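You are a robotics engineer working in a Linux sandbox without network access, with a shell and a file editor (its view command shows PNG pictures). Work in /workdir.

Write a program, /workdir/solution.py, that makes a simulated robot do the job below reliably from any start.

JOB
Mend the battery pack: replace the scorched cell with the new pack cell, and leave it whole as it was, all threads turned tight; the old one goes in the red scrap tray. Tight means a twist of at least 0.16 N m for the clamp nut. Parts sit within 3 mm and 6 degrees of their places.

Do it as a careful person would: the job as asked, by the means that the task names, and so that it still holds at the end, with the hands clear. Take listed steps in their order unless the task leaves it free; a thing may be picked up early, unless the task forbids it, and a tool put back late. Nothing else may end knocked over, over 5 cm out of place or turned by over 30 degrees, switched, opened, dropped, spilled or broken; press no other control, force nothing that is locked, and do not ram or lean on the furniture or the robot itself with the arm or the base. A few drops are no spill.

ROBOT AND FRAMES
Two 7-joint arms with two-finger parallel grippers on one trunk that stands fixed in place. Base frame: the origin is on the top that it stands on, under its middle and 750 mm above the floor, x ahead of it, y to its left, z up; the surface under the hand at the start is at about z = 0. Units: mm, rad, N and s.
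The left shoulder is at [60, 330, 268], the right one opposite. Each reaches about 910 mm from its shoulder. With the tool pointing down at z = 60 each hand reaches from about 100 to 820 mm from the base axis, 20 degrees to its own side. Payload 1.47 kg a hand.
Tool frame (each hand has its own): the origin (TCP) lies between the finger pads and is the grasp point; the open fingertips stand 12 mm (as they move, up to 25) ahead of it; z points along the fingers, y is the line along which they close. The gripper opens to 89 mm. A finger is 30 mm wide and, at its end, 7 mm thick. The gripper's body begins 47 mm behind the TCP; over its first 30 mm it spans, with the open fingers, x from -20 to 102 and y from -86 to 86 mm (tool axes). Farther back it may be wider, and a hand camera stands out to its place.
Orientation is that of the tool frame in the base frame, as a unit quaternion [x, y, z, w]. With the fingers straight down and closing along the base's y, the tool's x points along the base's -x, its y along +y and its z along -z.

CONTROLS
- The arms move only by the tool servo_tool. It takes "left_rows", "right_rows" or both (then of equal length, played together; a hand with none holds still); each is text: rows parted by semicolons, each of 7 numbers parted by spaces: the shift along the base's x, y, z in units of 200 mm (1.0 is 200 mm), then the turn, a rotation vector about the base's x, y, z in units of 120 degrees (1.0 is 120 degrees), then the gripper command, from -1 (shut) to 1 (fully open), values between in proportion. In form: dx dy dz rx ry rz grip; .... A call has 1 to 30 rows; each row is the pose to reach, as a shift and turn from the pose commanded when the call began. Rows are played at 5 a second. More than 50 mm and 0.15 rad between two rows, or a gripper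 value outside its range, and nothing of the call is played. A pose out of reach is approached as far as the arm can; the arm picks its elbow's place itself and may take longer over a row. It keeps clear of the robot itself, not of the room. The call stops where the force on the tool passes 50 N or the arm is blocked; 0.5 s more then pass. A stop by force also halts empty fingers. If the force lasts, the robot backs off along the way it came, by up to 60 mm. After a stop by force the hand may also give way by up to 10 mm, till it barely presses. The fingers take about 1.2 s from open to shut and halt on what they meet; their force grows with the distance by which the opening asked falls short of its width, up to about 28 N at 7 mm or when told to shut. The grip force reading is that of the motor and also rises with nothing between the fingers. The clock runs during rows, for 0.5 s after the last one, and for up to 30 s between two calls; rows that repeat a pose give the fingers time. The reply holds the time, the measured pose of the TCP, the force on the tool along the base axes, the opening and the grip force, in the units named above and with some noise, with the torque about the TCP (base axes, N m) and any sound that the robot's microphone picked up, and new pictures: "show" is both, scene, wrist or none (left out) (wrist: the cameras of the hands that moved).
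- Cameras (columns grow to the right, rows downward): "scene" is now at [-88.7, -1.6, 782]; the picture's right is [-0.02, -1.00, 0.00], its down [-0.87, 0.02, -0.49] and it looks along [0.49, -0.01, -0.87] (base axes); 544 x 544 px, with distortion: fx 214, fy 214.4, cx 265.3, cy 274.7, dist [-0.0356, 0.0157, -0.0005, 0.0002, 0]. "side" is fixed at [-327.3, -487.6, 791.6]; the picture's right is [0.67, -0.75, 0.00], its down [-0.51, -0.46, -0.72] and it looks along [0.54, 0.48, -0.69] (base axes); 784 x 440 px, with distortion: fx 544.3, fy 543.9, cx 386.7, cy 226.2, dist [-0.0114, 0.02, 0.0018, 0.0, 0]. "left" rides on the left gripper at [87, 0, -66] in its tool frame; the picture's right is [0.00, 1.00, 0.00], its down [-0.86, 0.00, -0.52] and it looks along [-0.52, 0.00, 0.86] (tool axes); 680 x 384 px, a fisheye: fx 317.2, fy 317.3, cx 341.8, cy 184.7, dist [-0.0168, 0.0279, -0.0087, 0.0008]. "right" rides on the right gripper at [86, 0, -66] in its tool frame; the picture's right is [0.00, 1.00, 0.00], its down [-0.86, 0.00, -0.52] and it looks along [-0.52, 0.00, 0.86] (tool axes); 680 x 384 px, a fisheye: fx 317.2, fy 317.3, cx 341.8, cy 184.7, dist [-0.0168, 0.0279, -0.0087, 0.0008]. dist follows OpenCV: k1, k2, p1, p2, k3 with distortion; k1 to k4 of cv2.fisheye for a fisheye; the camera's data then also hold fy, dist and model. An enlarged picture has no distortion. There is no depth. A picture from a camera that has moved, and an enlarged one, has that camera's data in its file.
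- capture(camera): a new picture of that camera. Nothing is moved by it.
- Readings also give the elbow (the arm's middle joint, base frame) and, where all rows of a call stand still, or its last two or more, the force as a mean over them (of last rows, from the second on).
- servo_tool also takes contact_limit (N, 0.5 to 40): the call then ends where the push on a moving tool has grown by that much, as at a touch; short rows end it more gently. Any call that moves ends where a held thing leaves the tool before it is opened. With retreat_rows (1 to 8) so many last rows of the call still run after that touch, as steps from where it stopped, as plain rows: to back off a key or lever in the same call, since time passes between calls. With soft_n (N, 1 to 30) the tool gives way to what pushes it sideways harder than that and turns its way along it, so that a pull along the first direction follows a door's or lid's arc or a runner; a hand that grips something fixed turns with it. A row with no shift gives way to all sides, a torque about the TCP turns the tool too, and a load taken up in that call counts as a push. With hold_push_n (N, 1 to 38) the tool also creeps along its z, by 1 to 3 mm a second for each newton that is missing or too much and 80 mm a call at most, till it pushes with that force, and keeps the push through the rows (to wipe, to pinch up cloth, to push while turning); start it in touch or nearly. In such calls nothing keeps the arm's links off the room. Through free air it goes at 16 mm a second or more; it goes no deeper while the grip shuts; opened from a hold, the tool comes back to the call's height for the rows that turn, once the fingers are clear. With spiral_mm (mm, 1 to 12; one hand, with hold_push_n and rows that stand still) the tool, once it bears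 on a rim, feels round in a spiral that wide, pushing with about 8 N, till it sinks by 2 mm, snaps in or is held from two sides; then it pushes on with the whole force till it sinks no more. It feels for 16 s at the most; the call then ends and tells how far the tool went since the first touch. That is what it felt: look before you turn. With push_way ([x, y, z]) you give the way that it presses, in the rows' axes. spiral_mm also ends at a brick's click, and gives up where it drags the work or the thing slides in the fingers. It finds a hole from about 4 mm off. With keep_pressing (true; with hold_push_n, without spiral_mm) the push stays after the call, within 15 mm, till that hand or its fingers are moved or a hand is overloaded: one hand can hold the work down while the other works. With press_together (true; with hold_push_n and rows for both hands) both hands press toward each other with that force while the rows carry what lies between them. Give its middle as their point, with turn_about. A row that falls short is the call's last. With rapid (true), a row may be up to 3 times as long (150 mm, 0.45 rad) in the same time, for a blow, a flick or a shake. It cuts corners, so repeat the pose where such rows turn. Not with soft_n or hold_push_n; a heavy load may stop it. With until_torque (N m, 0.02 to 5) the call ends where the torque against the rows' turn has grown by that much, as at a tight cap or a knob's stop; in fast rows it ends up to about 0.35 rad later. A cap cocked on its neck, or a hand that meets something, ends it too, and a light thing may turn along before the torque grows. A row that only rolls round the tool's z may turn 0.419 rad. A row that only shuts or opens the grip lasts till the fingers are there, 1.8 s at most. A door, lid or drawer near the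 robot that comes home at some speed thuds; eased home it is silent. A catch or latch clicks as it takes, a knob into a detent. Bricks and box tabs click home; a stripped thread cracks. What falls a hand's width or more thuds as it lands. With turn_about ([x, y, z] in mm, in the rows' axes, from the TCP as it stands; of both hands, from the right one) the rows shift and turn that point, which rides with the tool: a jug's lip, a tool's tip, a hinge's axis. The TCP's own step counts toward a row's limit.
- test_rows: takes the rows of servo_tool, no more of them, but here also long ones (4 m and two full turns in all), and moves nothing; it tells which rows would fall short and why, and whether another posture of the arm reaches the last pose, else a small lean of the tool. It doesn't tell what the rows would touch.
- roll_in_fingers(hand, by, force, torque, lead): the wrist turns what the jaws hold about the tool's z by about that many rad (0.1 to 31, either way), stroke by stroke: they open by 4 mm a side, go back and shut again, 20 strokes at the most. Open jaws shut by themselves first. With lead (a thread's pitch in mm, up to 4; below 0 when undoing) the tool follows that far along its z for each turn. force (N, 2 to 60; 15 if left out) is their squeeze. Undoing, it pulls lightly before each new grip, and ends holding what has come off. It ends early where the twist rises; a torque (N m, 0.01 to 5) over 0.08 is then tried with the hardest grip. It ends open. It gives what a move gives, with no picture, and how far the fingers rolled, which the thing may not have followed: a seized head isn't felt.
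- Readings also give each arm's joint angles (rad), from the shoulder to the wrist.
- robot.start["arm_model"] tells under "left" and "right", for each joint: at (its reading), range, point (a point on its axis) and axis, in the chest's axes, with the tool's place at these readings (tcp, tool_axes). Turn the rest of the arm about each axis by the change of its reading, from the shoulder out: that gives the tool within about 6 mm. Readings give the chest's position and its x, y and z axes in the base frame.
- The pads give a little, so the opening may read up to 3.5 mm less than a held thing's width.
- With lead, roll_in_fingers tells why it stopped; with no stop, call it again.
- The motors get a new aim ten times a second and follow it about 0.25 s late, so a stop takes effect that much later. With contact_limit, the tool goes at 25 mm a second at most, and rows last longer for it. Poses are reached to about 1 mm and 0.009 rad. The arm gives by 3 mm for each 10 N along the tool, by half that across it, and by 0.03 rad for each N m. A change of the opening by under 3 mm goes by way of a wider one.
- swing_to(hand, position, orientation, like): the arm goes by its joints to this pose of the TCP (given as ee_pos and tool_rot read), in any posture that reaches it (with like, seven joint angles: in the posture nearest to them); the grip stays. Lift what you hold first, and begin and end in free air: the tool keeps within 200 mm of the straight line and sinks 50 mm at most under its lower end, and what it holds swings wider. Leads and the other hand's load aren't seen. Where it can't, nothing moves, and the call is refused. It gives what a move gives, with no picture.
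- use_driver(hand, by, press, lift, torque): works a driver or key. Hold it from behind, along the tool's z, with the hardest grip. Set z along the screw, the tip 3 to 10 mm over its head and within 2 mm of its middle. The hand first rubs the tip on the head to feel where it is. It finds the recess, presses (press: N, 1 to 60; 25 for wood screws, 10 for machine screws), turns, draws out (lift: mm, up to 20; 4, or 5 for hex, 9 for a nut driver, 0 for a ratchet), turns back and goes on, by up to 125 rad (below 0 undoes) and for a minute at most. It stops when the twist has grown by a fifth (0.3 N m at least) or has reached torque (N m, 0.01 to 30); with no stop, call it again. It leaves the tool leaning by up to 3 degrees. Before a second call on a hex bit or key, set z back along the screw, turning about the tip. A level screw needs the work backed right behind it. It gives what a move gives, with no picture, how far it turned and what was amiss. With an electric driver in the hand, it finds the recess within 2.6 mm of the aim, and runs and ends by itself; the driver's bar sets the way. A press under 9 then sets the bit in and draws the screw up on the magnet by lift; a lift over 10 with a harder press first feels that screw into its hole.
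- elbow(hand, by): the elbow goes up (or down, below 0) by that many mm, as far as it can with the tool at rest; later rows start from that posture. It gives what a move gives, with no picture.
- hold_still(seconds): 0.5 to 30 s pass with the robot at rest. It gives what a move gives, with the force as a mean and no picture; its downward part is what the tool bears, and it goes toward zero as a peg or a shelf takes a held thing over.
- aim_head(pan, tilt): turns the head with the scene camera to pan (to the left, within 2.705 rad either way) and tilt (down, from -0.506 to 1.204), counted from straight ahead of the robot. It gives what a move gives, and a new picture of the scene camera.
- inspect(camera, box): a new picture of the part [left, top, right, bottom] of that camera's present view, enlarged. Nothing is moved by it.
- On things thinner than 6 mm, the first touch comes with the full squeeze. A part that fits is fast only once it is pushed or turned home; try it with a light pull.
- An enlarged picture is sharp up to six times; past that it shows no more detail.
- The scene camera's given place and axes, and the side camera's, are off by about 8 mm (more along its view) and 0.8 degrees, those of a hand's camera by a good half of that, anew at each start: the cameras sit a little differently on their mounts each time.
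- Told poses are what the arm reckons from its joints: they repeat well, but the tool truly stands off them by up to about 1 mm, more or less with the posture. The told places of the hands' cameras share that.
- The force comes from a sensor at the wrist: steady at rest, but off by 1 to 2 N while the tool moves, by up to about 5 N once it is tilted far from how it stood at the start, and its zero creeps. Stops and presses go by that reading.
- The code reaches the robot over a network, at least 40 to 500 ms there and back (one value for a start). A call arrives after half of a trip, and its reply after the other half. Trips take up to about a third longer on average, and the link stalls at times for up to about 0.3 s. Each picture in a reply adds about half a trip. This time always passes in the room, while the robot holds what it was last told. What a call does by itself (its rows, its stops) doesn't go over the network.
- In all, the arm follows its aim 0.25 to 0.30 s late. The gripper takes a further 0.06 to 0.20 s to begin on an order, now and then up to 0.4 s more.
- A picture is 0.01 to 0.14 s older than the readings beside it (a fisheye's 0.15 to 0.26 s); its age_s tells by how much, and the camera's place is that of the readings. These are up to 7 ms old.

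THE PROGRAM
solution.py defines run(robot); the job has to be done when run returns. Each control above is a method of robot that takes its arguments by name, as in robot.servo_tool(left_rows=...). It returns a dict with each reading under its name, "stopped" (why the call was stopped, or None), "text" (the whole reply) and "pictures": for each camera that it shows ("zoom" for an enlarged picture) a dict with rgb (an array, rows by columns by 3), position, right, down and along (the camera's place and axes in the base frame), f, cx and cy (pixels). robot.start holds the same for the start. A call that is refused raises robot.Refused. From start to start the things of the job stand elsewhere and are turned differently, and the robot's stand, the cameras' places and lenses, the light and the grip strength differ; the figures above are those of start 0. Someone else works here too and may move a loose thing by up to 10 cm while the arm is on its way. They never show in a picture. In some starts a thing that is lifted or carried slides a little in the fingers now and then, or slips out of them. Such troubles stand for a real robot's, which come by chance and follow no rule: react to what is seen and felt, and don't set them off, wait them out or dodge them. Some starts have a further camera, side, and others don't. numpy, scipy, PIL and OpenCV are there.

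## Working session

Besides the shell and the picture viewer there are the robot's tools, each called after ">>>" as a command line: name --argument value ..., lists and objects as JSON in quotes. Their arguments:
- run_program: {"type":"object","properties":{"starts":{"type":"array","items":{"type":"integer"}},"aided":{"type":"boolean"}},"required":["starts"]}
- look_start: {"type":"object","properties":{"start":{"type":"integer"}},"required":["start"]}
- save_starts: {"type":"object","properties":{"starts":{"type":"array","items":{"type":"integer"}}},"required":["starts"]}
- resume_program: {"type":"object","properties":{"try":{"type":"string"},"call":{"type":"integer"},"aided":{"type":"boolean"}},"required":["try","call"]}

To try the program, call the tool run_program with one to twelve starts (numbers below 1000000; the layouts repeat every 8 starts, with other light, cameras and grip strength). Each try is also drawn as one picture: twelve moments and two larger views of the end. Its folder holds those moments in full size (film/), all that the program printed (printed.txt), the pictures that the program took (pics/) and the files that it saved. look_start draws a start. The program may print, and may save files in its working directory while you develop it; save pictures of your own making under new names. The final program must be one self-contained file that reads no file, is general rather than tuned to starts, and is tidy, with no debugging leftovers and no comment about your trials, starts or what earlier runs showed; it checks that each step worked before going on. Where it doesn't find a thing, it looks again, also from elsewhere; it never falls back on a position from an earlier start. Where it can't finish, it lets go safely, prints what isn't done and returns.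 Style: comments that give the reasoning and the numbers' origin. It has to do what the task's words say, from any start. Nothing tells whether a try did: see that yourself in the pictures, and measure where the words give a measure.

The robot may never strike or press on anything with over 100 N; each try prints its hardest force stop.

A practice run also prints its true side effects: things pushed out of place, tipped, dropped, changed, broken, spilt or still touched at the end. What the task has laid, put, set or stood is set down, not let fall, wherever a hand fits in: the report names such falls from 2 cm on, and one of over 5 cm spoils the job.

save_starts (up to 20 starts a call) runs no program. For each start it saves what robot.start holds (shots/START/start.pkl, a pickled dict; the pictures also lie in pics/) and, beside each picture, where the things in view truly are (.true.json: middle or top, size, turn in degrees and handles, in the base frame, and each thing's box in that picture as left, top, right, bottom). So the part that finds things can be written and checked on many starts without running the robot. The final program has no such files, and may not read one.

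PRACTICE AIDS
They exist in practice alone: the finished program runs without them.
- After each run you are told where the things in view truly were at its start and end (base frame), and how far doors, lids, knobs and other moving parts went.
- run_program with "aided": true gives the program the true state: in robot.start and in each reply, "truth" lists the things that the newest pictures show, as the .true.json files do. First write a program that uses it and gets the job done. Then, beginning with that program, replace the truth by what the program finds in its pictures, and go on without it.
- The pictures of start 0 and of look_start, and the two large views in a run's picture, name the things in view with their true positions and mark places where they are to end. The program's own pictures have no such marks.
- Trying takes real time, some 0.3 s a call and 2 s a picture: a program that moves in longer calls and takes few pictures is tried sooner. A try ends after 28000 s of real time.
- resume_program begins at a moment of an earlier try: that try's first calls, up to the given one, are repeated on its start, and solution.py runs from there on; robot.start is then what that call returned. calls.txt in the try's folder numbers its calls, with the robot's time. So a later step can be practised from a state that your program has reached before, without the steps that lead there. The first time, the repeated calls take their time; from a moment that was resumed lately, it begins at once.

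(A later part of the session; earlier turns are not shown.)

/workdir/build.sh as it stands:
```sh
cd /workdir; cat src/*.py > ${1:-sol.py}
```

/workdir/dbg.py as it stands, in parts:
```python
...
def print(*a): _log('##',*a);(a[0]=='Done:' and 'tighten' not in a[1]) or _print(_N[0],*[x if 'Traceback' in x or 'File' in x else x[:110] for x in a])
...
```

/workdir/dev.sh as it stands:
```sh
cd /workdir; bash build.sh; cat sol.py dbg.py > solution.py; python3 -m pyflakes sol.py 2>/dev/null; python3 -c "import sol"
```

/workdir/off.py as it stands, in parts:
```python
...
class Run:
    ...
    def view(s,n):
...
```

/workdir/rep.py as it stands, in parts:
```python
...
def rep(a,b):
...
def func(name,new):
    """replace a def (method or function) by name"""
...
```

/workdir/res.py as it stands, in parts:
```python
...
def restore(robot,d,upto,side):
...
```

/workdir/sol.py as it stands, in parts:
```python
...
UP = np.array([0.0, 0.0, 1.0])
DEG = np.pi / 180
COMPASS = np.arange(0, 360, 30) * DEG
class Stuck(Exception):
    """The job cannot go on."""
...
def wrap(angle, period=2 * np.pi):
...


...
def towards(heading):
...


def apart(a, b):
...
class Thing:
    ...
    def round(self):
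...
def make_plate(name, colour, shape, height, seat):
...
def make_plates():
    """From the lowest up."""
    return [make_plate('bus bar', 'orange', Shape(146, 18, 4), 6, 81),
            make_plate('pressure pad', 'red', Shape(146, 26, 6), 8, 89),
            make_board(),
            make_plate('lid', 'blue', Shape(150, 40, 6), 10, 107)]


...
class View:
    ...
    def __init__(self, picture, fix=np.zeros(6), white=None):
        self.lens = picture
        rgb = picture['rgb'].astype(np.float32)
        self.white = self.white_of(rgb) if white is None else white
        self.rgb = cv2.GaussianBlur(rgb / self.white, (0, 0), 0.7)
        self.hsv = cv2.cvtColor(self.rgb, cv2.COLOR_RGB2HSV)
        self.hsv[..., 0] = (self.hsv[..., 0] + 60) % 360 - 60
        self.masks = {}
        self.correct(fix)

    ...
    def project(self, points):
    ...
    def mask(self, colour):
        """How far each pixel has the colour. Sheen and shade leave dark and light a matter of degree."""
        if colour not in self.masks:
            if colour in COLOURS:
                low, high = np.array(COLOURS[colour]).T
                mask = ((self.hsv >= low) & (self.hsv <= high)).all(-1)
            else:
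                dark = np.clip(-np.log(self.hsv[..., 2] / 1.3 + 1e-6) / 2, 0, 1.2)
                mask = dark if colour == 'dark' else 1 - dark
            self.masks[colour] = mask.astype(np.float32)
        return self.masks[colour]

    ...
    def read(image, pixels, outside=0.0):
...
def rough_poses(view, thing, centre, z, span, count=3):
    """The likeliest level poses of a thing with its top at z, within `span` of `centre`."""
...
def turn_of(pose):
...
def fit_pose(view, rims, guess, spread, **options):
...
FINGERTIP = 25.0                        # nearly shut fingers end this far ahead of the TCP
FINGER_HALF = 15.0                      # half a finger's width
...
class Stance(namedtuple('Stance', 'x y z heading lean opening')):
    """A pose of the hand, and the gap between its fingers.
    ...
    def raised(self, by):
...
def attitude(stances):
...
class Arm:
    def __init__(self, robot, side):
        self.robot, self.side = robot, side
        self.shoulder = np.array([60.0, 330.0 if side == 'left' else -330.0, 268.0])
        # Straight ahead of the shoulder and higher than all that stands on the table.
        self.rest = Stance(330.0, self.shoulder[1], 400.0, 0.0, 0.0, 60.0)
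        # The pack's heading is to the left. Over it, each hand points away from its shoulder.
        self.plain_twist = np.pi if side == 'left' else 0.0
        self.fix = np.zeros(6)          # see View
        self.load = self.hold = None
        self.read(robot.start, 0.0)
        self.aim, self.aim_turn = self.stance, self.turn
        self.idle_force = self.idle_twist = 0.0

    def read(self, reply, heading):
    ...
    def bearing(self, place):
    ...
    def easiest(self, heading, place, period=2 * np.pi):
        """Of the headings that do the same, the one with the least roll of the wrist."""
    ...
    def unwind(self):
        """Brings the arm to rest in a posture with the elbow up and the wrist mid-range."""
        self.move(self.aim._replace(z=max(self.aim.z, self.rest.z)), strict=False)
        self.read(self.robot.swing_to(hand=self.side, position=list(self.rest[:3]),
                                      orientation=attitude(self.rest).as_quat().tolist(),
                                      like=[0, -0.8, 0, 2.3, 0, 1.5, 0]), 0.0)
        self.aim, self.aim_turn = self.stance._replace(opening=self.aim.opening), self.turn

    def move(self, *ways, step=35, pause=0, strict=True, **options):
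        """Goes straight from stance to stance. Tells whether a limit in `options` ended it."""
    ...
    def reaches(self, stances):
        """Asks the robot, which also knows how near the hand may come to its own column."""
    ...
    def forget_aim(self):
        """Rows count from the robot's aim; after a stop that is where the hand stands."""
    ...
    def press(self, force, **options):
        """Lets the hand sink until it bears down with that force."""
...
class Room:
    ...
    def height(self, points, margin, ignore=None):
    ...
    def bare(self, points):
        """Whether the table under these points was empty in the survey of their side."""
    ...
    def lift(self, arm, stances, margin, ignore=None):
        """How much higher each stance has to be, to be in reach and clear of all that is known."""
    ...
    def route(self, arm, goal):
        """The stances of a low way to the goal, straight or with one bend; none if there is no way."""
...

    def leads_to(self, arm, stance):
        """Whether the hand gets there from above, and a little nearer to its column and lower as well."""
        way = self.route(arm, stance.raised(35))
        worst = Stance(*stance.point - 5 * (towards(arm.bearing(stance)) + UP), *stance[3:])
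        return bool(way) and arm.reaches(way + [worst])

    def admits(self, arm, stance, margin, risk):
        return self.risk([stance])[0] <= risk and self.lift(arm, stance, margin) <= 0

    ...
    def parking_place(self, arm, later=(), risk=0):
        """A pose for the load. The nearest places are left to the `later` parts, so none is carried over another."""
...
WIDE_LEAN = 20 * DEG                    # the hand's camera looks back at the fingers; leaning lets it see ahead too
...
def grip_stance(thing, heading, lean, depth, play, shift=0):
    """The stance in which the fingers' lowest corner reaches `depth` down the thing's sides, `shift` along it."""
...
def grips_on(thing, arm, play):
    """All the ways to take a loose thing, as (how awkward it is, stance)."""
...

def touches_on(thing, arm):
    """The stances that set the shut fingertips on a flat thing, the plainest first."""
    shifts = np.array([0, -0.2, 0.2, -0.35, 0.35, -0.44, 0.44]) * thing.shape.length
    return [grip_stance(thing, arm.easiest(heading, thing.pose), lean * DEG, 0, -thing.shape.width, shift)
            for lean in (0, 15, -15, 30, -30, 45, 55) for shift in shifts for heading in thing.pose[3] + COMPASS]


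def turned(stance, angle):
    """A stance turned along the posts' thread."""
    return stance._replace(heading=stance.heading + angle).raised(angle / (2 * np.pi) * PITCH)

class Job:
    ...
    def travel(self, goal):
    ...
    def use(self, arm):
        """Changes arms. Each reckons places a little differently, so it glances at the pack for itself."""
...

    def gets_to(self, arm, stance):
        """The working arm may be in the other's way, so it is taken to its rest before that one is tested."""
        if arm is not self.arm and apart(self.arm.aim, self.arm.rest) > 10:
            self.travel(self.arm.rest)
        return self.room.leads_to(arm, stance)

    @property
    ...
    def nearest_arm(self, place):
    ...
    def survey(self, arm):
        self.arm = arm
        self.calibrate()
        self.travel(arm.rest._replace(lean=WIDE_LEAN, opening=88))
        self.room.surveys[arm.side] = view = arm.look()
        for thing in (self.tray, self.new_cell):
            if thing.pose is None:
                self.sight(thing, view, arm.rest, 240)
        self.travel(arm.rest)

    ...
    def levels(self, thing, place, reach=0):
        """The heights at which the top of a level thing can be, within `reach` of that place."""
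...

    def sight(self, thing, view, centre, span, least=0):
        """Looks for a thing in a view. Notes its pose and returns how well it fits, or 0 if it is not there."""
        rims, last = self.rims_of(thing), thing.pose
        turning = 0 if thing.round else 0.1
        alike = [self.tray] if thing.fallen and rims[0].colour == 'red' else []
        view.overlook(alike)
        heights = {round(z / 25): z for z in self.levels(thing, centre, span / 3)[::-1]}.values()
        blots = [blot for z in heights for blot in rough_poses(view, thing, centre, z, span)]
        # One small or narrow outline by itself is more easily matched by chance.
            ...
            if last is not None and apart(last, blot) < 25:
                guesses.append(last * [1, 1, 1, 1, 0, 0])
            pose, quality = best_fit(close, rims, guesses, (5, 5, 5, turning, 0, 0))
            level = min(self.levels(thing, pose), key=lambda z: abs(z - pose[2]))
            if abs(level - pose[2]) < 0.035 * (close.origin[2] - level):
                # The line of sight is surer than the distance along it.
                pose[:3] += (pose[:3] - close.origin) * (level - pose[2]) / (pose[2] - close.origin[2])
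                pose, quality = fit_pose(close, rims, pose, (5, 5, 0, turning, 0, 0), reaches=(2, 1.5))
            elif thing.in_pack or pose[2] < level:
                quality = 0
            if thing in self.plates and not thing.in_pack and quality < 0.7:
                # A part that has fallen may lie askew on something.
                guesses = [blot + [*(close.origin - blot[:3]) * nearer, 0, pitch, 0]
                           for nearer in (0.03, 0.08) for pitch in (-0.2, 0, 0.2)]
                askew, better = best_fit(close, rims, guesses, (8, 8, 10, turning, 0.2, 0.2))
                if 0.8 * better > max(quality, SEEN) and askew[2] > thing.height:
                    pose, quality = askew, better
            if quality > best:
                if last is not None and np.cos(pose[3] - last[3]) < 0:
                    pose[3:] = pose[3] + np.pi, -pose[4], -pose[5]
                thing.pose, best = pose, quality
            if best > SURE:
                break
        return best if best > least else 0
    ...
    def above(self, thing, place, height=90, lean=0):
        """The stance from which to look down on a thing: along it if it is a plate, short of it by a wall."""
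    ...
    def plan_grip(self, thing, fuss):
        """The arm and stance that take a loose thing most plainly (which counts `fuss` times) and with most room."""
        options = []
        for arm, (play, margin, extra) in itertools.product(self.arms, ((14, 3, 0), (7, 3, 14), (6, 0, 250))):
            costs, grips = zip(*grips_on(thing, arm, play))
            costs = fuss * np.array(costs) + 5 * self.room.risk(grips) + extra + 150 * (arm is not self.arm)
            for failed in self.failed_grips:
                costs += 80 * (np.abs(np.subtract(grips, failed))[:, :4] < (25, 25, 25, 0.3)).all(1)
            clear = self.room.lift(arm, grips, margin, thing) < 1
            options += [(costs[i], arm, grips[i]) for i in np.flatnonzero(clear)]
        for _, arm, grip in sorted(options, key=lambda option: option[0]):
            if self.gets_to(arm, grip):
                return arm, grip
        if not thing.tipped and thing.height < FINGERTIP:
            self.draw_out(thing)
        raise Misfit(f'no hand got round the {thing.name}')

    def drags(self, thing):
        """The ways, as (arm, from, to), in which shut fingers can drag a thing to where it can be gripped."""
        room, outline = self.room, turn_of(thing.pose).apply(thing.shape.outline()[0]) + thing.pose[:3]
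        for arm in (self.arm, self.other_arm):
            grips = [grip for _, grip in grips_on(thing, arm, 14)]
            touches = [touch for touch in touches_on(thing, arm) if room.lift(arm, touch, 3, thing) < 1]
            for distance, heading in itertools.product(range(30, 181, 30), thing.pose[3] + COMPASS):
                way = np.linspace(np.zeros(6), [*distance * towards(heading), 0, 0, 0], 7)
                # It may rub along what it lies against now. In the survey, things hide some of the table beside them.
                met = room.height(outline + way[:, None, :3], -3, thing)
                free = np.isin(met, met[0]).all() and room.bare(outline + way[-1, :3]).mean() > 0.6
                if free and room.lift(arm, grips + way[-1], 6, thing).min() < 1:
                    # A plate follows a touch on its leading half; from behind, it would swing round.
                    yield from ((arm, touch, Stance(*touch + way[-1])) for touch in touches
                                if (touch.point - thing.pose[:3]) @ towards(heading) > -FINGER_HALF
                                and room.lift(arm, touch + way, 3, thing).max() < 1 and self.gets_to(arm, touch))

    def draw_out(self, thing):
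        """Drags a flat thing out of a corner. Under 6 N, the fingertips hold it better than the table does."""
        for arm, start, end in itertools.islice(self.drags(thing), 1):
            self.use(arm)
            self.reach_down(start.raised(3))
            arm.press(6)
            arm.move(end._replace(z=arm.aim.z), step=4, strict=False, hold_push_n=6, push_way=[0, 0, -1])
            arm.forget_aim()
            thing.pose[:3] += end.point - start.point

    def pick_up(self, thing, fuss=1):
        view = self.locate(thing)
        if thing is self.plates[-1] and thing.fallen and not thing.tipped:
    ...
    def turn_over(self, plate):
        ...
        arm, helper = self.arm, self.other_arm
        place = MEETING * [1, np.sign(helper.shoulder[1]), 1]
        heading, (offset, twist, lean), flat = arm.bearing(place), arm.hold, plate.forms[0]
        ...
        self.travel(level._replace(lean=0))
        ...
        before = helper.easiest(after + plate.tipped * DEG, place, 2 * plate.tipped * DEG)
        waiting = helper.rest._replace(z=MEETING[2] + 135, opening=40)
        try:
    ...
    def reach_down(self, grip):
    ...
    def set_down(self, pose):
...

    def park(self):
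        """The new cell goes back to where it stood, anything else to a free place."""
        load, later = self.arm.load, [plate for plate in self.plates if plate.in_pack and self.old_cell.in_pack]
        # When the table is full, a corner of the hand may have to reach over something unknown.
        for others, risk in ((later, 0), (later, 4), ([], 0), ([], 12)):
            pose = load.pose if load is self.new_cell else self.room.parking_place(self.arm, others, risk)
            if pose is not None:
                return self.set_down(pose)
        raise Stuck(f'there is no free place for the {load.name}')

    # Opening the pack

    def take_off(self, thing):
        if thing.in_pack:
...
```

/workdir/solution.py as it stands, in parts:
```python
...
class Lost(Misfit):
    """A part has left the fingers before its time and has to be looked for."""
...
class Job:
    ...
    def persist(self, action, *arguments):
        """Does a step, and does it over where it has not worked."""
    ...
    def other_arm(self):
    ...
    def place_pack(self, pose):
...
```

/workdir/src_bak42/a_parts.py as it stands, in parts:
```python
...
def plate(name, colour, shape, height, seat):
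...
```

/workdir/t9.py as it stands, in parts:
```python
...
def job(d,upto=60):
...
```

View /workdir/m.png

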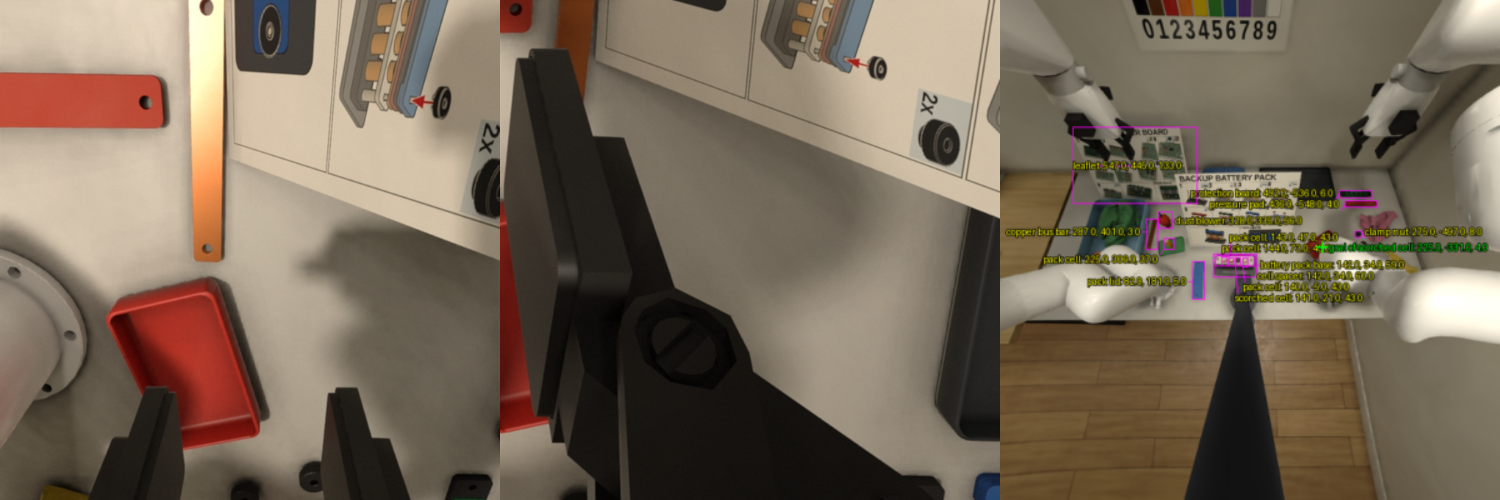

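```bash
cd /workdir && python3 - <<'E'
from rep import *
func('drags','''
    def drags(self, thing):
        """The ways, as (arm, stances), in which shut fingers can drag a thing along and aside until it can be gripped."""
        room, outline = self.room, turn_of(thing.pose).apply(thing.shape.outline()[0]) + thing.pose[:3]
        along, aside = (np.r_[towards(thing.pose[3] + turn), 0, 0, 0] for turn in (0, np.pi / 2))
        legs = sorted(itertools.product(range(-270, 271, 30), range(-60, 61, 30)), key=np.linalg.norm)[1:]
        for arm in (self.arm, self.other_arm):
            grips = [grip for _, grip in grips_on(thing, arm, 14)]
            touches = [touch for touch in touches_on(thing, arm) if room.lift(arm, touch, 3, thing) < 1]
            for far, wide in legs:
                way = np.vstack([np.linspace(0, far * along, 9), np.linspace(0, wide * aside, 3) + far * along])
                # It may rub along what it lies against now. In the survey, things hide some of the table beside them.
                met = room.height(outline + way[:, None, :3], -3, thing)
                free = np.isin(met, met[0]).all() and room.bare(outline + way[-1, :3]).mean() > 0.6
                if not free or room.lift(arm, grips + way[-1], 6, thing).min() > 1:
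                    continue
                for touch in touches:
                    stances = [Stance(*touch + shift) for shift in way]
                    # A plate follows a touch on its leading half; from behind, it would swing round.
                    leads = np.sign(far) * (touch.point - thing.pose[:3]) @ along[:3] > -FINGER_HALF
                    if leads and room.lift(arm, stances, 3, thing).max() < 1 and self.gets_to(arm, *stances):
                        yield arm, stances
''')
func('draw_out','''
    def draw_out(self, thing):
        """Drags a thing out of a corner. Under 6 N, the fingertips hold it better than the table does."""
        for arm, stances in itertools.islice(self.drags(thing), 1):
            self.use(arm)
            self.reach_down(stances[0].raised(8))
            arm.press(6)
            arm.move(*(stance._replace(z=arm.aim.z) for stance in stances),
                     step=4, strict=False, hold_push_n=6, push_way=[0, 0, -1])
            arm.forget_aim()
            thing.pose[:2] += (arm.aim.point - stances[0].point)[:2]
''')
rep('''        if not thing.tipped and thing.height < FINGERTIP:
''','''        if thing.height < thing.shape.length:
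''')
rep('''    def gets_to(self, arm, stance):
        """The working arm may be in the other's way, so it is taken to its rest before that one is tested."""
        if arm is not self.arm and apart(self.arm.aim, self.arm.rest) > 10:
            self.travel(self.arm.rest)
        return self.room.leads_to(arm, stance)
''','''    def gets_to(self, arm, *stances):
        """The working arm may be in the other's way, so it is taken to its rest before that one is tested."""
        if arm is not self.arm and apart(self.arm.aim, self.arm.rest) > 10:
            self.travel(self.arm.rest)
        return self.room.leads_to(arm, *stances)
''')
rep('''    def leads_to(self, arm, stance):
        """Whether the hand gets there from above, and a little nearer to its column and lower as well."""
        way = self.route(arm, stance.raised(35))
        worst = Stance(*stance.point - 5 * (towards(arm.bearing(stance)) + UP), *stance[3:])
        return bool(way) and arm.reaches(way + [worst])
''','''    def leads_to(self, arm, *stances):
        """Whether the hand gets there from above, and a little nearer to its column and lower as well."""
        way = self.route(arm, stances[0].raised(35))
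        worst = [Stance(*stance.point - 5 * (towards(arm.bearing(stance)) + UP), *stance[3:]) for stance in stances]
        return bool(way) and arm.reaches(way + worst)
''')
E
bash dev.sh; cat > t32.py <<'E'
from t9 import *
class Dragged(Exception): pass
def attempt(j,t):
    def draw(thing):
        for d in j.drags(thing): raise Dragged(d)
    j.draw_out=draw;j.arm=j.arms[1];j.arm.aim=j.above(t,t.pose);j.arms[0].aim=j.arms[0].rest
    try: a,g=j.plan_grip(t,1);return 'ok','%s lean %d off %d'%(a.side[0],g.lean/DEG,apart(g,t.pose))
    except Dragged as e:
        a,S=e.args[0];s=S[0];return 'drag','%s head %d lean %d off %d by %s %s'%(a.side[0],s.heading/DEG,round(s.lean/DEG),apart(s,t.pose),(S[8].point-s.point)[:2].round(),(S[-1].point-S[8].point)[:2].round())
    except Misfit: return 'FAIL',''
CASES=(('053_start84',222,0,None),('061_start70',9999,1,None),('061_start73',9999,3,None),('061_start74',9999,3,None),('061_start75',9999,3,None),('061_start72',300,0,(217,-201,88)),('048_start70',9999,1,(193,-5,74)),('053_start79',60,0,(200,-67,96)),('053_start84',60,3,(104,-69,4)),('053_start84',60,0,(300,-207,0)),('053_start84',60,1,(207,0,90)),('053_start84',60,1,(207,47,90)),('053_start84',60,0,(211,47,90)),('053_start84',60,0,(211,-20,90)),('053_start83',60,2,(180,0,90)),('053_start83',60,3,(179,-10,90)))
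def case(d,upto,k,p):
    r,j=job('runs/'+d,upto);j.travel=lambda s:setattr(j.arm,'aim',s);t=j.plates[k]
    for u in j.nuts+j.plates[k:]:
        if u.in_pack: u.in_pack=False;u.pose=None
    if p: t.pose=np.array([p[0],p[1],t.height,p[2]*DEG,0,0])
    return j,t
if __name__=='__main__':
  for c in CASES:
    j,t=case(*c);t0=time.time();print(c[0],t.name,t.pose[:2],'foot',j.room.drawing[0]-26,attempt(j,t),'%.0fs'%(time.time()-t0))
E
python3 t32.py
```

```text
053_start84 bus bar [ 100.7 -317.1] foot 218.2 ('drag', 'l head -111 lean 45 off 76 by [-9. 59.] [0. 0.]') 2s
061_start70 pressure pad [206.8  -4.9] foot 223.10000000000002 ('drag', 'r head 178 lean 0 off 0 by [  -4. -120.] [-30.   1.]') 1s
061_start73 lid [196.8 -60.7] foot 219.0 ('drag', 'r head 90 lean 0 off 0 by [  0. -60.] [-30.  -0.]') 1s
061_start74 lid [201.  -31.6] foot 220.60000000000002 ('drag', 'l head -152 lean 0 off 30 by [  -5. -120.] [-30.   1.]') 1s
061_start75 lid [181.5 -97.3] foot 206.8 ('FAIL', '') 1s
061_start72 bus bar [ 217. -201.] foot 223.5 ('ok', 'l lean -10 off 36') 0s
048_start70 pressure pad [193.  -5.] foot 223.10000000000002 ('drag', 'r head 194 lean 0 off 64 by [ -8. -29.] [0. 0.]') 1s
053_start79 bus bar [200. -67.] foot 220.0 ('drag', 'r head 96 lean 0 off 29 by [-16. 149.] [0. 0.]') 1s
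053_start84 lid [104. -69.] foot 218.2 ('drag', 'r head 94 lean 0 off 66 by [0. 0.] [  4. -60.]') 1s
053_start84 bus bar [ 300. -207.] foot 218.2 ('FAIL', '') 1s
053_start84 pressure pad [207.   0.] foot 218.2 ('drag', 'r head -59 lean 30 off 45 by [   0. -120.] [-30.   0.]') 1s
053_start84 pressure pad [207.  47.] foot 218.2 ('drag', 'l head 0 lean 30 off 51 by [   0. -180.] [-30.   0.]') 1s
053_start84 bus bar [211.  47.] foot 218.2 ('FAIL', '') 1s
053_start84 bus bar [211. -20.] foot 218.2 ('FAIL', '') 2s
053_start83 protection board [180.   0.] foot 209.2 ('drag', 'r head 89 lean 0 off 0 by [  0. 180.] [0. 0.]') 1s
053_start83 lid [179. -10.] foot 209.2 ('drag', 'r head 180 lean 15 off 0 by [  0. 180.] [-30.   0.]') 1s
```

```bash
cd /workdir && python3 - <<'E'
from rep import *
func('touches_on','''
def touches_on(thing, arm):
    """The stances that set the shut fingertips on a flat thing, the plainest first."""
    edge = turn_of(thing.pose).apply([0, thing.shape.width / 2 - 3, 0])
    shifts = np.array([0, -0.2, 0.2, -0.35, 0.35, -0.44, 0.44]) * thing.shape.length
    headings = arm.easiest(thing.pose[3] + COMPASS, thing.pose)
    for lean, side, shift, heading in itertools.product((0, 15, -15, 30, -30, 45, 55), (0, -1, 1), shifts, headings):
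        touch = grip_stance(thing, heading, lean * DEG, 0, -thing.shape.width, shift)
        yield Stance(*touch.point + side * edge, *touch[3:])
''')
func('drags','''
    def drags(self, thing):
        """The ways, as (arm, stances), in which shut fingers can drag a thing to where it can be gripped."""
        room, ways = self.room, list(self.room.ways_out(thing))
        for arm in (self.arm, self.other_arm):
            grips, touches = [grip for _, grip in grips_on(thing, arm, 14)], np.array(list(touches_on(thing, arm)))
            touches = touches[room.lift(arm, touches, 3, thing) < 1]
            for way in ways:
                if room.lift(arm, grips + way[-1], 6, thing).min() > 1:
                    continue
                # A plate follows a touch on its leading half; from behind, it would swing round.
                ahead = (touches - thing.pose) @ way[-1] / np.linalg.norm(way[-1])
                for touch in touches[ahead > -FINGER_HALF]:
                    stances = [Stance(*stance) for stance in touch + way]
                    if room.lift(arm, stances, 3, thing).max() < 1 and self.gets_to(arm, *stances):
                        yield arm, stances
''')
rep('''    def admits(self, arm, stance, margin, risk):''','''    def ways_out(self, thing):
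        """The ways in which a thing can slide over the table, lengthwise and then aside; the shortest first."""
        outline, heading = turn_of(thing.pose).apply(thing.shape.outline()[0]) + thing.pose[:3], thing.pose[3]
        legs = sorted(itertools.product(range(-270, 271, 30), range(-60, 61, 30)), key=np.linalg.norm)[1:]
        # The leaflet and the walls are square to the robot.
        for (far, wide), way in itertools.product(legs, (heading, heading - wrap(heading, np.pi / 2))):
            along, aside = (np.r_[towards(way + turn), 0, 0, 0] for turn in (0, np.pi / 2))
            shifts = np.vstack([np.linspace(0, far * along, 9), np.linspace(0, wide * aside, 3) + far * along])
            # It may rub along what it lies against now. In the survey, things hide some of the table beside them.
            met = self.height(outline + shifts[:, None, :3], -3, thing)
            if np.isin(met, met[0]).all() and self.bare(outline + shifts[-1, :3]).mean() > 0.6:
                yield shifts

    def admits(self, arm, stance, margin, risk):''')
E
bash dev.sh; python3 t32.py; python3 - <<'E'
from off import *
r=Run('runs/061_start72');v=r.view(293);print(v.white)
for y in range(-140,-280,-12):
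    p=v.project(np.array([[[216.5+(y+201)*0.035,y,6.]]]))[0,0].astype(int);print(y,v.hsv[p[1],p[0]],end='; ')
print();print(np.percentile(v.hsv[...,2],[50,90,97,99]), np.percentile(v.hsv[...,1][v.hsv[...,2]>1.1],[5,25,50,75]))
E
```

```text
053_start84 bus bar [ 100.7 -317.1] foot 218.2 ('drag', 'l head 68 lean -30 off 70 by [-9. 59.] [0. 0.]') 1s
061_start70 pressure pad [206.8  -4.9] foot 223.10000000000002 ('drag', 'r head 178 lean 0 off 0 by [  -4. -120.] [-30.   1.]') 0s
061_start73 lid [196.8 -60.7] foot 219.0 ('drag', 'r head 90 lean 0 off 0 by [  0. -60.] [-30.  -0.]') 1s
061_start74 lid [201.  -31.6] foot 220.60000000000002 ('drag', 'l head -152 lean 0 off 30 by [  -5. -120.] [-30.   1.]') 1s
061_start75 lid [181.5 -97.3] foot 206.8 ('drag', 'r head 5 lean 15 off 30 by [  0. 270.] [0. 0.]') 1s
061_start72 bus bar [ 217. -201.] foot 223.5 ('ok', 'l lean -10 off 36') 0s
048_start70 pressure pad [193.  -5.] foot 223.10000000000002 ('drag', 'r head 194 lean 0 off 64 by [ -8. -29.] [0. 0.]') 1s
053_start79 bus bar [200. -67.] foot 220.0 ('drag', 'r head -54 lean 15 off 6 by [  9. -90.] [-30.  -3.]') 0s
053_start84 lid [104. -69.] foot 218.2 ('drag', 'r head 94 lean 0 off 66 by [0. 0.] [  4. -60.]') 1s
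053_start84 bus bar [ 300. -207.] foot 218.2 ('drag', 'r head 89 lean 55 off 24 by [0. 0.] [  0. -60.]') 1s
053_start84 pressure pad [207.   0.] foot 218.2 ('drag', 'r head -90 lean 15 off 30 by [   0. -120.] [-30.   0.]') 1s
053_start84 pressure pad [207.  47.] foot 218.2 ('drag', 'l head -89 lean 0 off 52 by [   0. -180.] [-30.   0.]') 1s
053_start84 bus bar [211.  47.] foot 218.2 ('drag', 'r head -29 lean 30 off 62 by [   0. -120.] [-30.   0.]') 1s
053_start84 bus bar [211. -20.] foot 218.2 ('drag', 'r head -59 lean 30 off 25 by [  0. -60.] [-30.   0.]') 0s
053_start83 protection board [180.   0.] foot 209.2 ('drag', 'r head 89 lean 0 off 0 by [  0. 180.] [0. 0.]') 0s
053_start83 lid [179. -10.] foot 209.2 ('drag', 'r head 180 lean 15 off 0 by [  0. 180.] [-30.   0.]') 1s
[176. 162. 141.]
-140 [13.04  0.29  0.68]; -152 [154.67   0.08   1.57]; -164 [113.55   0.09   1.57]; -176 [70.66  0.14  1.48]; -188 [44.59  0.23  1.44]; -200 [33.91  0.36  1.44]; -212 [27.75  0.49  1.44]; -224 [23.98  0.59  1.45]; -236 [24.42  0.61  1.31]; -248 [24.85  0.62  1.19]; -260 [25.2   0.65  1.07]; -272 [24.92  0.68  0.97]; 
[0.88 1.23 1.33 1.52] [0.   0.01 0.02 0.03]
```

```bash
cd /workdir && python3 - <<'E'
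from rep import *
# glare
rep("make_plate('bus bar', 'orange',","make_plate('bus bar', 'copper',")
rep('''        self.masks = {}
''','''        self.masks = {'glare': (rgb[..., 0] >= 250).astype(np.float32)}
''')
rep('''            else:
                dark = np.clip(''','''            elif colour == 'copper':
                # Where it mirrors a lamp, it is too bright to have any colour.
                mask = np.maximum(self.mask('orange'), self.mask('glare') / 2)
            else:
                dark = np.clip(''')
# things do not float
rep('''            elif thing.in_pack or pose[2] < level:
''','''            elif thing.in_pack or not level < pose[2] < self.highest(thing, pose):
''')
rep('''and askew[2] > thing.height:''','''and thing.height < askew[2] < self.highest(thing, askew):''')
rep('''    def sight(self, thing, view, centre, span, least=0):''','''    def highest(self, thing, pose):
        """How high a loose thing can lie there; a cloth or another part may prop it up by 35 mm."""
        return max(self.levels(thing, pose)) + 35 + thing.shape.length / 2 * abs(np.sin(pose[4]))

    def sight(self, thing, view, centre, span, least=0):''')
# rest
rep('''        self.rest = Stance(330.0, self.shoulder[1], 400.0, 0.0, 0.0, 60.0)
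''','''        self.ready = Stance(330.0, self.shoulder[1], 400.0, 0.0, 0.0, 60.0)
        # Swung outward from there, it leaves room for the other arm on this side.
        self.rest = self.ready._replace(x=280.0, y=1.45 * self.shoulder[1])
''')
rep('''        """Brings the arm to rest in a posture with the elbow up and the wrist mid-range."""
        self.move(self.aim._replace(z=max(self.aim.z, self.rest.z)), strict=False)
        self.read(self.robot.swing_to(hand=self.side, position=list(self.rest[:3]),
                                      orientation=attitude(self.rest).as_quat().tolist(),''','''        """Brings the arm into a posture with the elbow up and the wrist mid-range."""
        self.move(self.aim._replace(z=max(self.aim.z, self.ready.z)), strict=False)
        self.read(self.robot.swing_to(hand=self.side, position=list(self.ready[:3]),
                                      orientation=attitude(self.ready).as_quat().tolist(),''')
rep("self.travel(arm.rest._replace(lean=WIDE_LEAN, opening=88))","self.travel(arm.ready._replace(lean=WIDE_LEAN, opening=88))")
rep("self.sight(thing, view, arm.rest, 240)","self.sight(thing, view, arm.ready, 240)")
rep("waiting = helper.rest._replace(","waiting = helper.ready._replace(")
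func('park','''
    def park(self):
        """The new cell goes back to where it stood, anything else to a free place."""
        load, later = self.arm.load, [plate for plate in self.plates if plate.in_pack and self.old_cell.in_pack]
        # When the table is full, a corner of the hand may reach over the cloths and flat things on
        # the red tray's side. On the other side stand tall ones.
        low = self.arm is self.nearest_arm(self.tray.pose)
        for others, risk in ((later, 0), (later, 4), ([], 0), ([], 12)) if low else [([], 0)]:
            pose = load.pose if load is self.new_cell else self.room.parking_place(self.arm, others, risk)
            if pose is not None:
                return self.set_down(pose)
        raise Stuck(f'there is no free place for the {load.name}')
''')
E
grep -n "\.rest\b" src/*.py | cut -c1-150; bash dev.sh; python3 - <<'E'
from t9 import *
r,j=job('runs/061_start72',288);t=j.plates[0];t.in_pack=False;t.fallen=True;a=j.arm=j.arms[1];t.pose=np.array([247,-242,138,1.6,0,0])
print([ (n,r.file[n][-9:]) for n in r.calls if 288<n<300])
v=r.view(291);print(rough_poses(v,t,t.pose,6,110))
z=r.view(293);print(fit_pose(z,t.rims,[216,-203,6,1.53,0,0],(5,5,0,.1,0,0)))
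E
```

```text
src/c_arm.py:40:        self.rest = self.ready._replace(x=280.0, y=1.45 * self.shoulder[1])
src/e_job.py:119:            self.travel(self.arm.rest)
src/e_job.py:127:        if arm is not self.arm and apart(self.arm.aim, self.arm.rest) > 10:
src/e_job.py:128:            self.travel(self.arm.rest)
src/e_job.py:158:        self.travel(arm.rest)
src/e_job.py:496:            helper.move(helper.aim._replace(z=waiting.z), waiting, helper.rest)
src/e_job.py:777:        self.travel(self.arm.rest)
[(291, 'right.png'), (292, '_zoom.png'), (293, '_zoom.png'), (294, '_zoom.png'), (295, '_zoom.png'), (297, 'right.png'), (298, '_zoom.png'), (299, '_zoom.png')]
[array([ 217.  , -206.  ,    6.  ,    1.54,    0.  ,    0.  ])]
(array([ 216.87, -201.12,    6.  ,    1.53,    0.  ,    0.  ]), np.float64(0.7727272727272727))
```

```bash
cd /workdir && cat > x10.py <<'E'
def _case(robot):
    best=None
    for c in _CASES:
        l=[l for l in open('/workdir/runs/%s/log.txt'%c[0]) if l.split()[0]==str(c[1]) and ' f [' in l][0]
        p=np.array(l.split('[')[1].split(']')[0].split(),float);d=np.linalg.norm(p-robot.start[('left','right')[c[2]]+'_ee_pos'])
        if best is None or d<best[0]: best=d,c
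    return best[1]
def _run(robot):
    d,n,side,k,step=_case(robot)
    j=restore(robot,d,n,side);a=j.arm;t=(j.plates+j.nuts+[j.old_cell,j.new_cell])[k];j.old_cell.station=j.new_cell.station=-13
    t.in_pack=False;t.pose=np.array([*a.aim[:2],a.aim.z-15,a.aim.heading+a.plain_twist,0,0])
    if step=='install': j.old_cell.in_pack=False;j.new_cell.in_pack=t is not j.new_cell
    if k<4:
        for p in j.plates[:k]: p.in_pack=True
    j.place_pack(j.spacer.pose);first=[1];j.other_arm.move(j.other_arm.rest)
    def go():
        if first: first.pop();raise Lost(t,'was lost')
        getattr(j,step)(t)
    try:
        j.persist(go);print('OK')
        if step=='take_off': j.persist(j.install,t);print('OK, back in')
    except Stuck as e: print(str(e))
E
cat > case.sh <<'E'
cd /workdir; bash dev.sh; cat res.py x10.py cases.py >> solution.py
E
cat > cases.py <<'E'
_CASES=[('061_start70',300,1,1,'take_off'),('061_start73',137,1,3,'take_off'),('061_start74',136,1,3,'take_off'),('061_start75',140,1,3,'take_off'),('061_start71',180,1,2,'take_off'),('061_start72',288,1,0,'take_off'),('061_start77',344,1,0,'take_off')]
E
bash case.sh
```

```text
(no output)
```

>>> resume_program --try "061_start73" --call 137 --aided true

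```text
start 73: the program ran to its end; ended at 638 s after 139 calls; force stops 0; side effects: none; picture: runs/062_start73/film.png
truly, at the start (base frame, mm): battery pack base middle [131.0, 45.0, 59.0], turned -83.0 degrees; pack cell middle [126.0, 83.0, 42.0], turned -83.0 degrees; pack cell middle [129.0, 58.0, 42.0], turned -83.0 degrees; pack cell middle [170.0, 326.0, 37.0], turned -86.0 degrees; pack cell middle [136.0, 6.0, 42.0], turned -83.0 degrees; cell spacer middle [131.0, 45.0, 60.0], turned -83.0 degrees; copper bus bar middle [131.0, 45.0, 78.0], turned -83.0 degrees; pressure pad middle [131.0, 45.0, 85.0], turned -83.0 degrees; protection board middle [131.0, 45.0, 94.0], turned -83.0 degrees; pack lid middle [131.0, 45.0, 102.0], turned -83.0 degrees; clamp nut middle [123.0, 108.0, 114.0], turned -83.0 degrees; clamp nut middle [139.0, -19.0, 114.0], turned -83.0 degrees; scorched cell middle [132.0, 32.0, 42.0], turned -83.0 degrees; red scrap tray top [189.0, -347.0, 4.0], turned -124.0 degrees; leaflet middle [318.0, 15.0, 133.0], turned -90.0 degrees; dust blower middle [328.0, 335.0, 56.0], turned -85.0 degrees
truly, at the end (base frame, mm): battery pack base middle [131.0, 44.0, 59.0], turned -83.0 degrees; pack cell middle [126.0, 83.0, 43.0], turned -83.0 degrees; pack cell middle [129.0, 57.0, 43.0], turned -83.0 degrees; pack cell middle [170.0, 326.0, 37.0], turned -86.0 degrees; pack cell middle [136.0, 6.0, 43.0], turned -83.0 degrees; cell spacer middle [131.0, 44.0, 60.0], turned -83.0 degrees; copper bus bar middle [131.0, 44.0, 78.0], turned -83.0 degrees; pressure pad middle [131.0, 44.0, 85.0], turned -83.0 degrees; protection board middle [131.0, 44.0, 95.0], turned -83.0 degrees; pack lid middle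 [131.0, 44.0, 102.0], turned -83.0 degrees; clamp nut middle [287.0, -413.0, 8.0], turned 87.0 degrees; clamp nut middle [264.0, -461.0, 8.0], turned 91.0 degrees; scorched cell middle [133.0, 31.0, 43.0], turned -82.0 degrees; red scrap tray top [189.0, -347.0, 4.0], turned -124.0 degrees; leaflet middle [318.0, 15.0, 133.0], turned -90.0 degrees; output flange middle [28.0, -185.0, 25.0], turned -102.0 degrees
1 Trying again: the lid was lost
21 Trying again: no hand got round the lid
54 OK
107 Trying again: the fingers did not close on the lid
139 OK, back in
```

>>> resume_program --try "061_start74" --call 136 --aided true

```text
start 74: the program ran to its end; ended at 426 s after 32 calls; force stops 0; side effects: none; picture: runs/063_start74/film.png
truly, at the start (base frame, mm): battery pack base middle [139.0, 31.0, 59.0], turned -95.0 degrees; pack cell middle [142.0, 70.0, 42.0], turned -95.0 degrees; pack cell middle [140.0, 44.0, 42.0], turned -95.0 degrees; pack cell middle [200.0, 304.0, 37.0], turned -57.0 degrees; pack cell middle [135.0, -8.0, 42.0], turned -95.0 degrees; cell spacer middle [139.0, 31.0, 60.0], turned -95.0 degrees; copper bus bar middle [139.0, 31.0, 78.0], turned -95.0 degrees; pressure pad middle [139.0, 31.0, 85.0], turned -95.0 degrees; protection board middle [139.0, 31.0, 94.0], turned -95.0 degrees; pack lid middle [139.0, 31.0, 102.0], turned -95.0 degrees; clamp nut middle [145.0, 95.0, 114.0], turned -95.0 degrees; clamp nut middle [133.0, -33.0, 114.0], turned -95.0 degrees; scorched cell middle [137.0, 18.0, 42.0], turned -95.0 degrees; red scrap tray top [210.0, -330.0, 4.0], turned -106.0 degrees; dust blower middle [328.0, 335.0, 56.0], turned -85.0 degrees; leaflet middle [318.0, 15.0, 133.0],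 turned -90.0 degrees
truly, at the end (base frame, mm): battery pack base middle [138.0, 30.0, 59.0], turned -95.0 degrees; pack cell middle [142.0, 69.0, 43.0], turned -95.0 degrees; pack cell middle [140.0, 43.0, 43.0], turned -95.0 degrees; pack cell middle [200.0, 304.0, 37.0], turned -57.0 degrees; pack cell middle [135.0, -8.0, 43.0], turned -95.0 degrees; cell spacer middle [138.0, 30.0, 60.0], turned -95.0 degrees; copper bus bar middle [138.0, 30.0, 78.0], turned -95.0 degrees; pressure pad middle [138.0, 30.0, 85.0], turned -95.0 degrees; protection board middle [138.0, 30.0, 95.0], turned -95.0 degrees; pack lid middle [168.0, -146.0, 5.0], turned -96.0 degrees; clamp nut middle [384.0, -437.0, 8.0], turned 76.0 degrees; clamp nut middle [504.0, -474.0, 8.0], turned -101.0 degrees; scorched cell middle [137.0, 17.0, 43.0], turned -95.0 degrees; red scrap tray top [210.0, -330.0, 4.0], turned -106.0 degrees; output flange middle [28.0, -185.0, 25.0], turned -102.0 degrees; scrap tray middle [210.0, -330.0, 13.0], turned -106.0 degrees
1 Trying again: the lid was lost
25 Trying again: no hand got round the lid
27 Trying again: the left arm did not get where it was sent
29 Trying again: the left arm did not get where it was sent
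32 Trying again: the left arm did not get where it was sent
32 it did not work in 5 attempts
```

>>> resume_program --try "061_start75" --call 140 --aided true

```text
start 75: the program ran to its end; ended at 446 s after 48 calls; force stops 0; side effects: pack lid is still touched; picture: runs/064_start75/film.png
truly, at the start (base frame, mm): battery pack base middle [108.0, -10.0, 59.0], turned -89.0 degrees; pack cell middle [107.0, 29.0, 42.0], turned -89.0 degrees; pack cell middle [108.0, 3.0, 42.0], turned -89.0 degrees; pack cell middle [201.0, 337.0, 37.0], turned -112.0 degrees; pack cell middle [109.0, -49.0, 42.0], turned -89.0 degrees; cell spacer middle [108.0, -10.0, 60.0], turned -89.0 degrees; copper bus bar middle [108.0, -10.0, 78.0], turned -89.0 degrees; pressure pad middle [108.0, -10.0, 85.0], turned -89.0 degrees; protection board middle [108.0, -10.0, 94.0], turned -89.0 degrees; pack lid middle [108.0, -10.0, 102.0], turned -89.0 degrees; clamp nut middle [106.0, 54.0, 114.0], turned -89.0 degrees; clamp nut middle [110.0, -74.0, 114.0], turned -89.0 degrees; scorched cell middle [108.0, -23.0, 42.0], turned -89.0 degrees; red scrap tray top [204.0, -347.0, 4.0], turned -64.0 degrees; leaflet middle [301.0, -9.0, 133.0], turned -89.0 degrees; dust blower middle [328.0, 335.0, 56.0], turned -85.0 degrees
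truly, at the end (base frame, mm): battery pack base middle [108.0, -11.0, 59.0], turned -88.0 degrees; pack cell middle [107.0, 28.0, 43.0], turned -88.0 degrees; pack cell middle [108.0, 3.0, 43.0], turned -88.0 degrees; pack cell middle [201.0, 337.0, 37.0], turned -112.0 degrees; pack cell middle [109.0, -49.0, 43.0], turned -88.0 degrees; cell spacer middle [108.0, -10.0, 60.0], turned -88.0 degrees; copper bus bar middle [108.0, -10.0, 78.0], turned -88.0 degrees; pressure pad middle [108.0, -10.0, 85.0], turned -88.0 degrees; protection board middle [108.0, -10.0, 95.0], turned -89.0 degrees; pack lid middle [179.0, 173.0, 5.0], turned -87.0 degrees; clamp nut middle [228.0, -510.0, 8.0], turned 138.0 degrees; clamp nut middle [516.0, -486.0, 8.0], turned -98.0 degrees; scorched cell middle [109.0, -23.0, 43.0], turned -88.0 degrees; red scrap tray top [204.0, -347.0, 4.0], turned -64.0 degrees; spares tray middle [201.0, 337.0, 6.0], turned -112.0 degrees; dust blower middle [328.0, 335.0, 56.0], turned -85.0 degrees
1 Trying again: the lid was lost
16 Trying again: the fingers met something on their way down
25 Trying again: the fingers met something on their way down
35 Trying again: the fingers met something on their way down
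48 Trying again: no hand got round the lid
48 it did not work in 5 attempts
```

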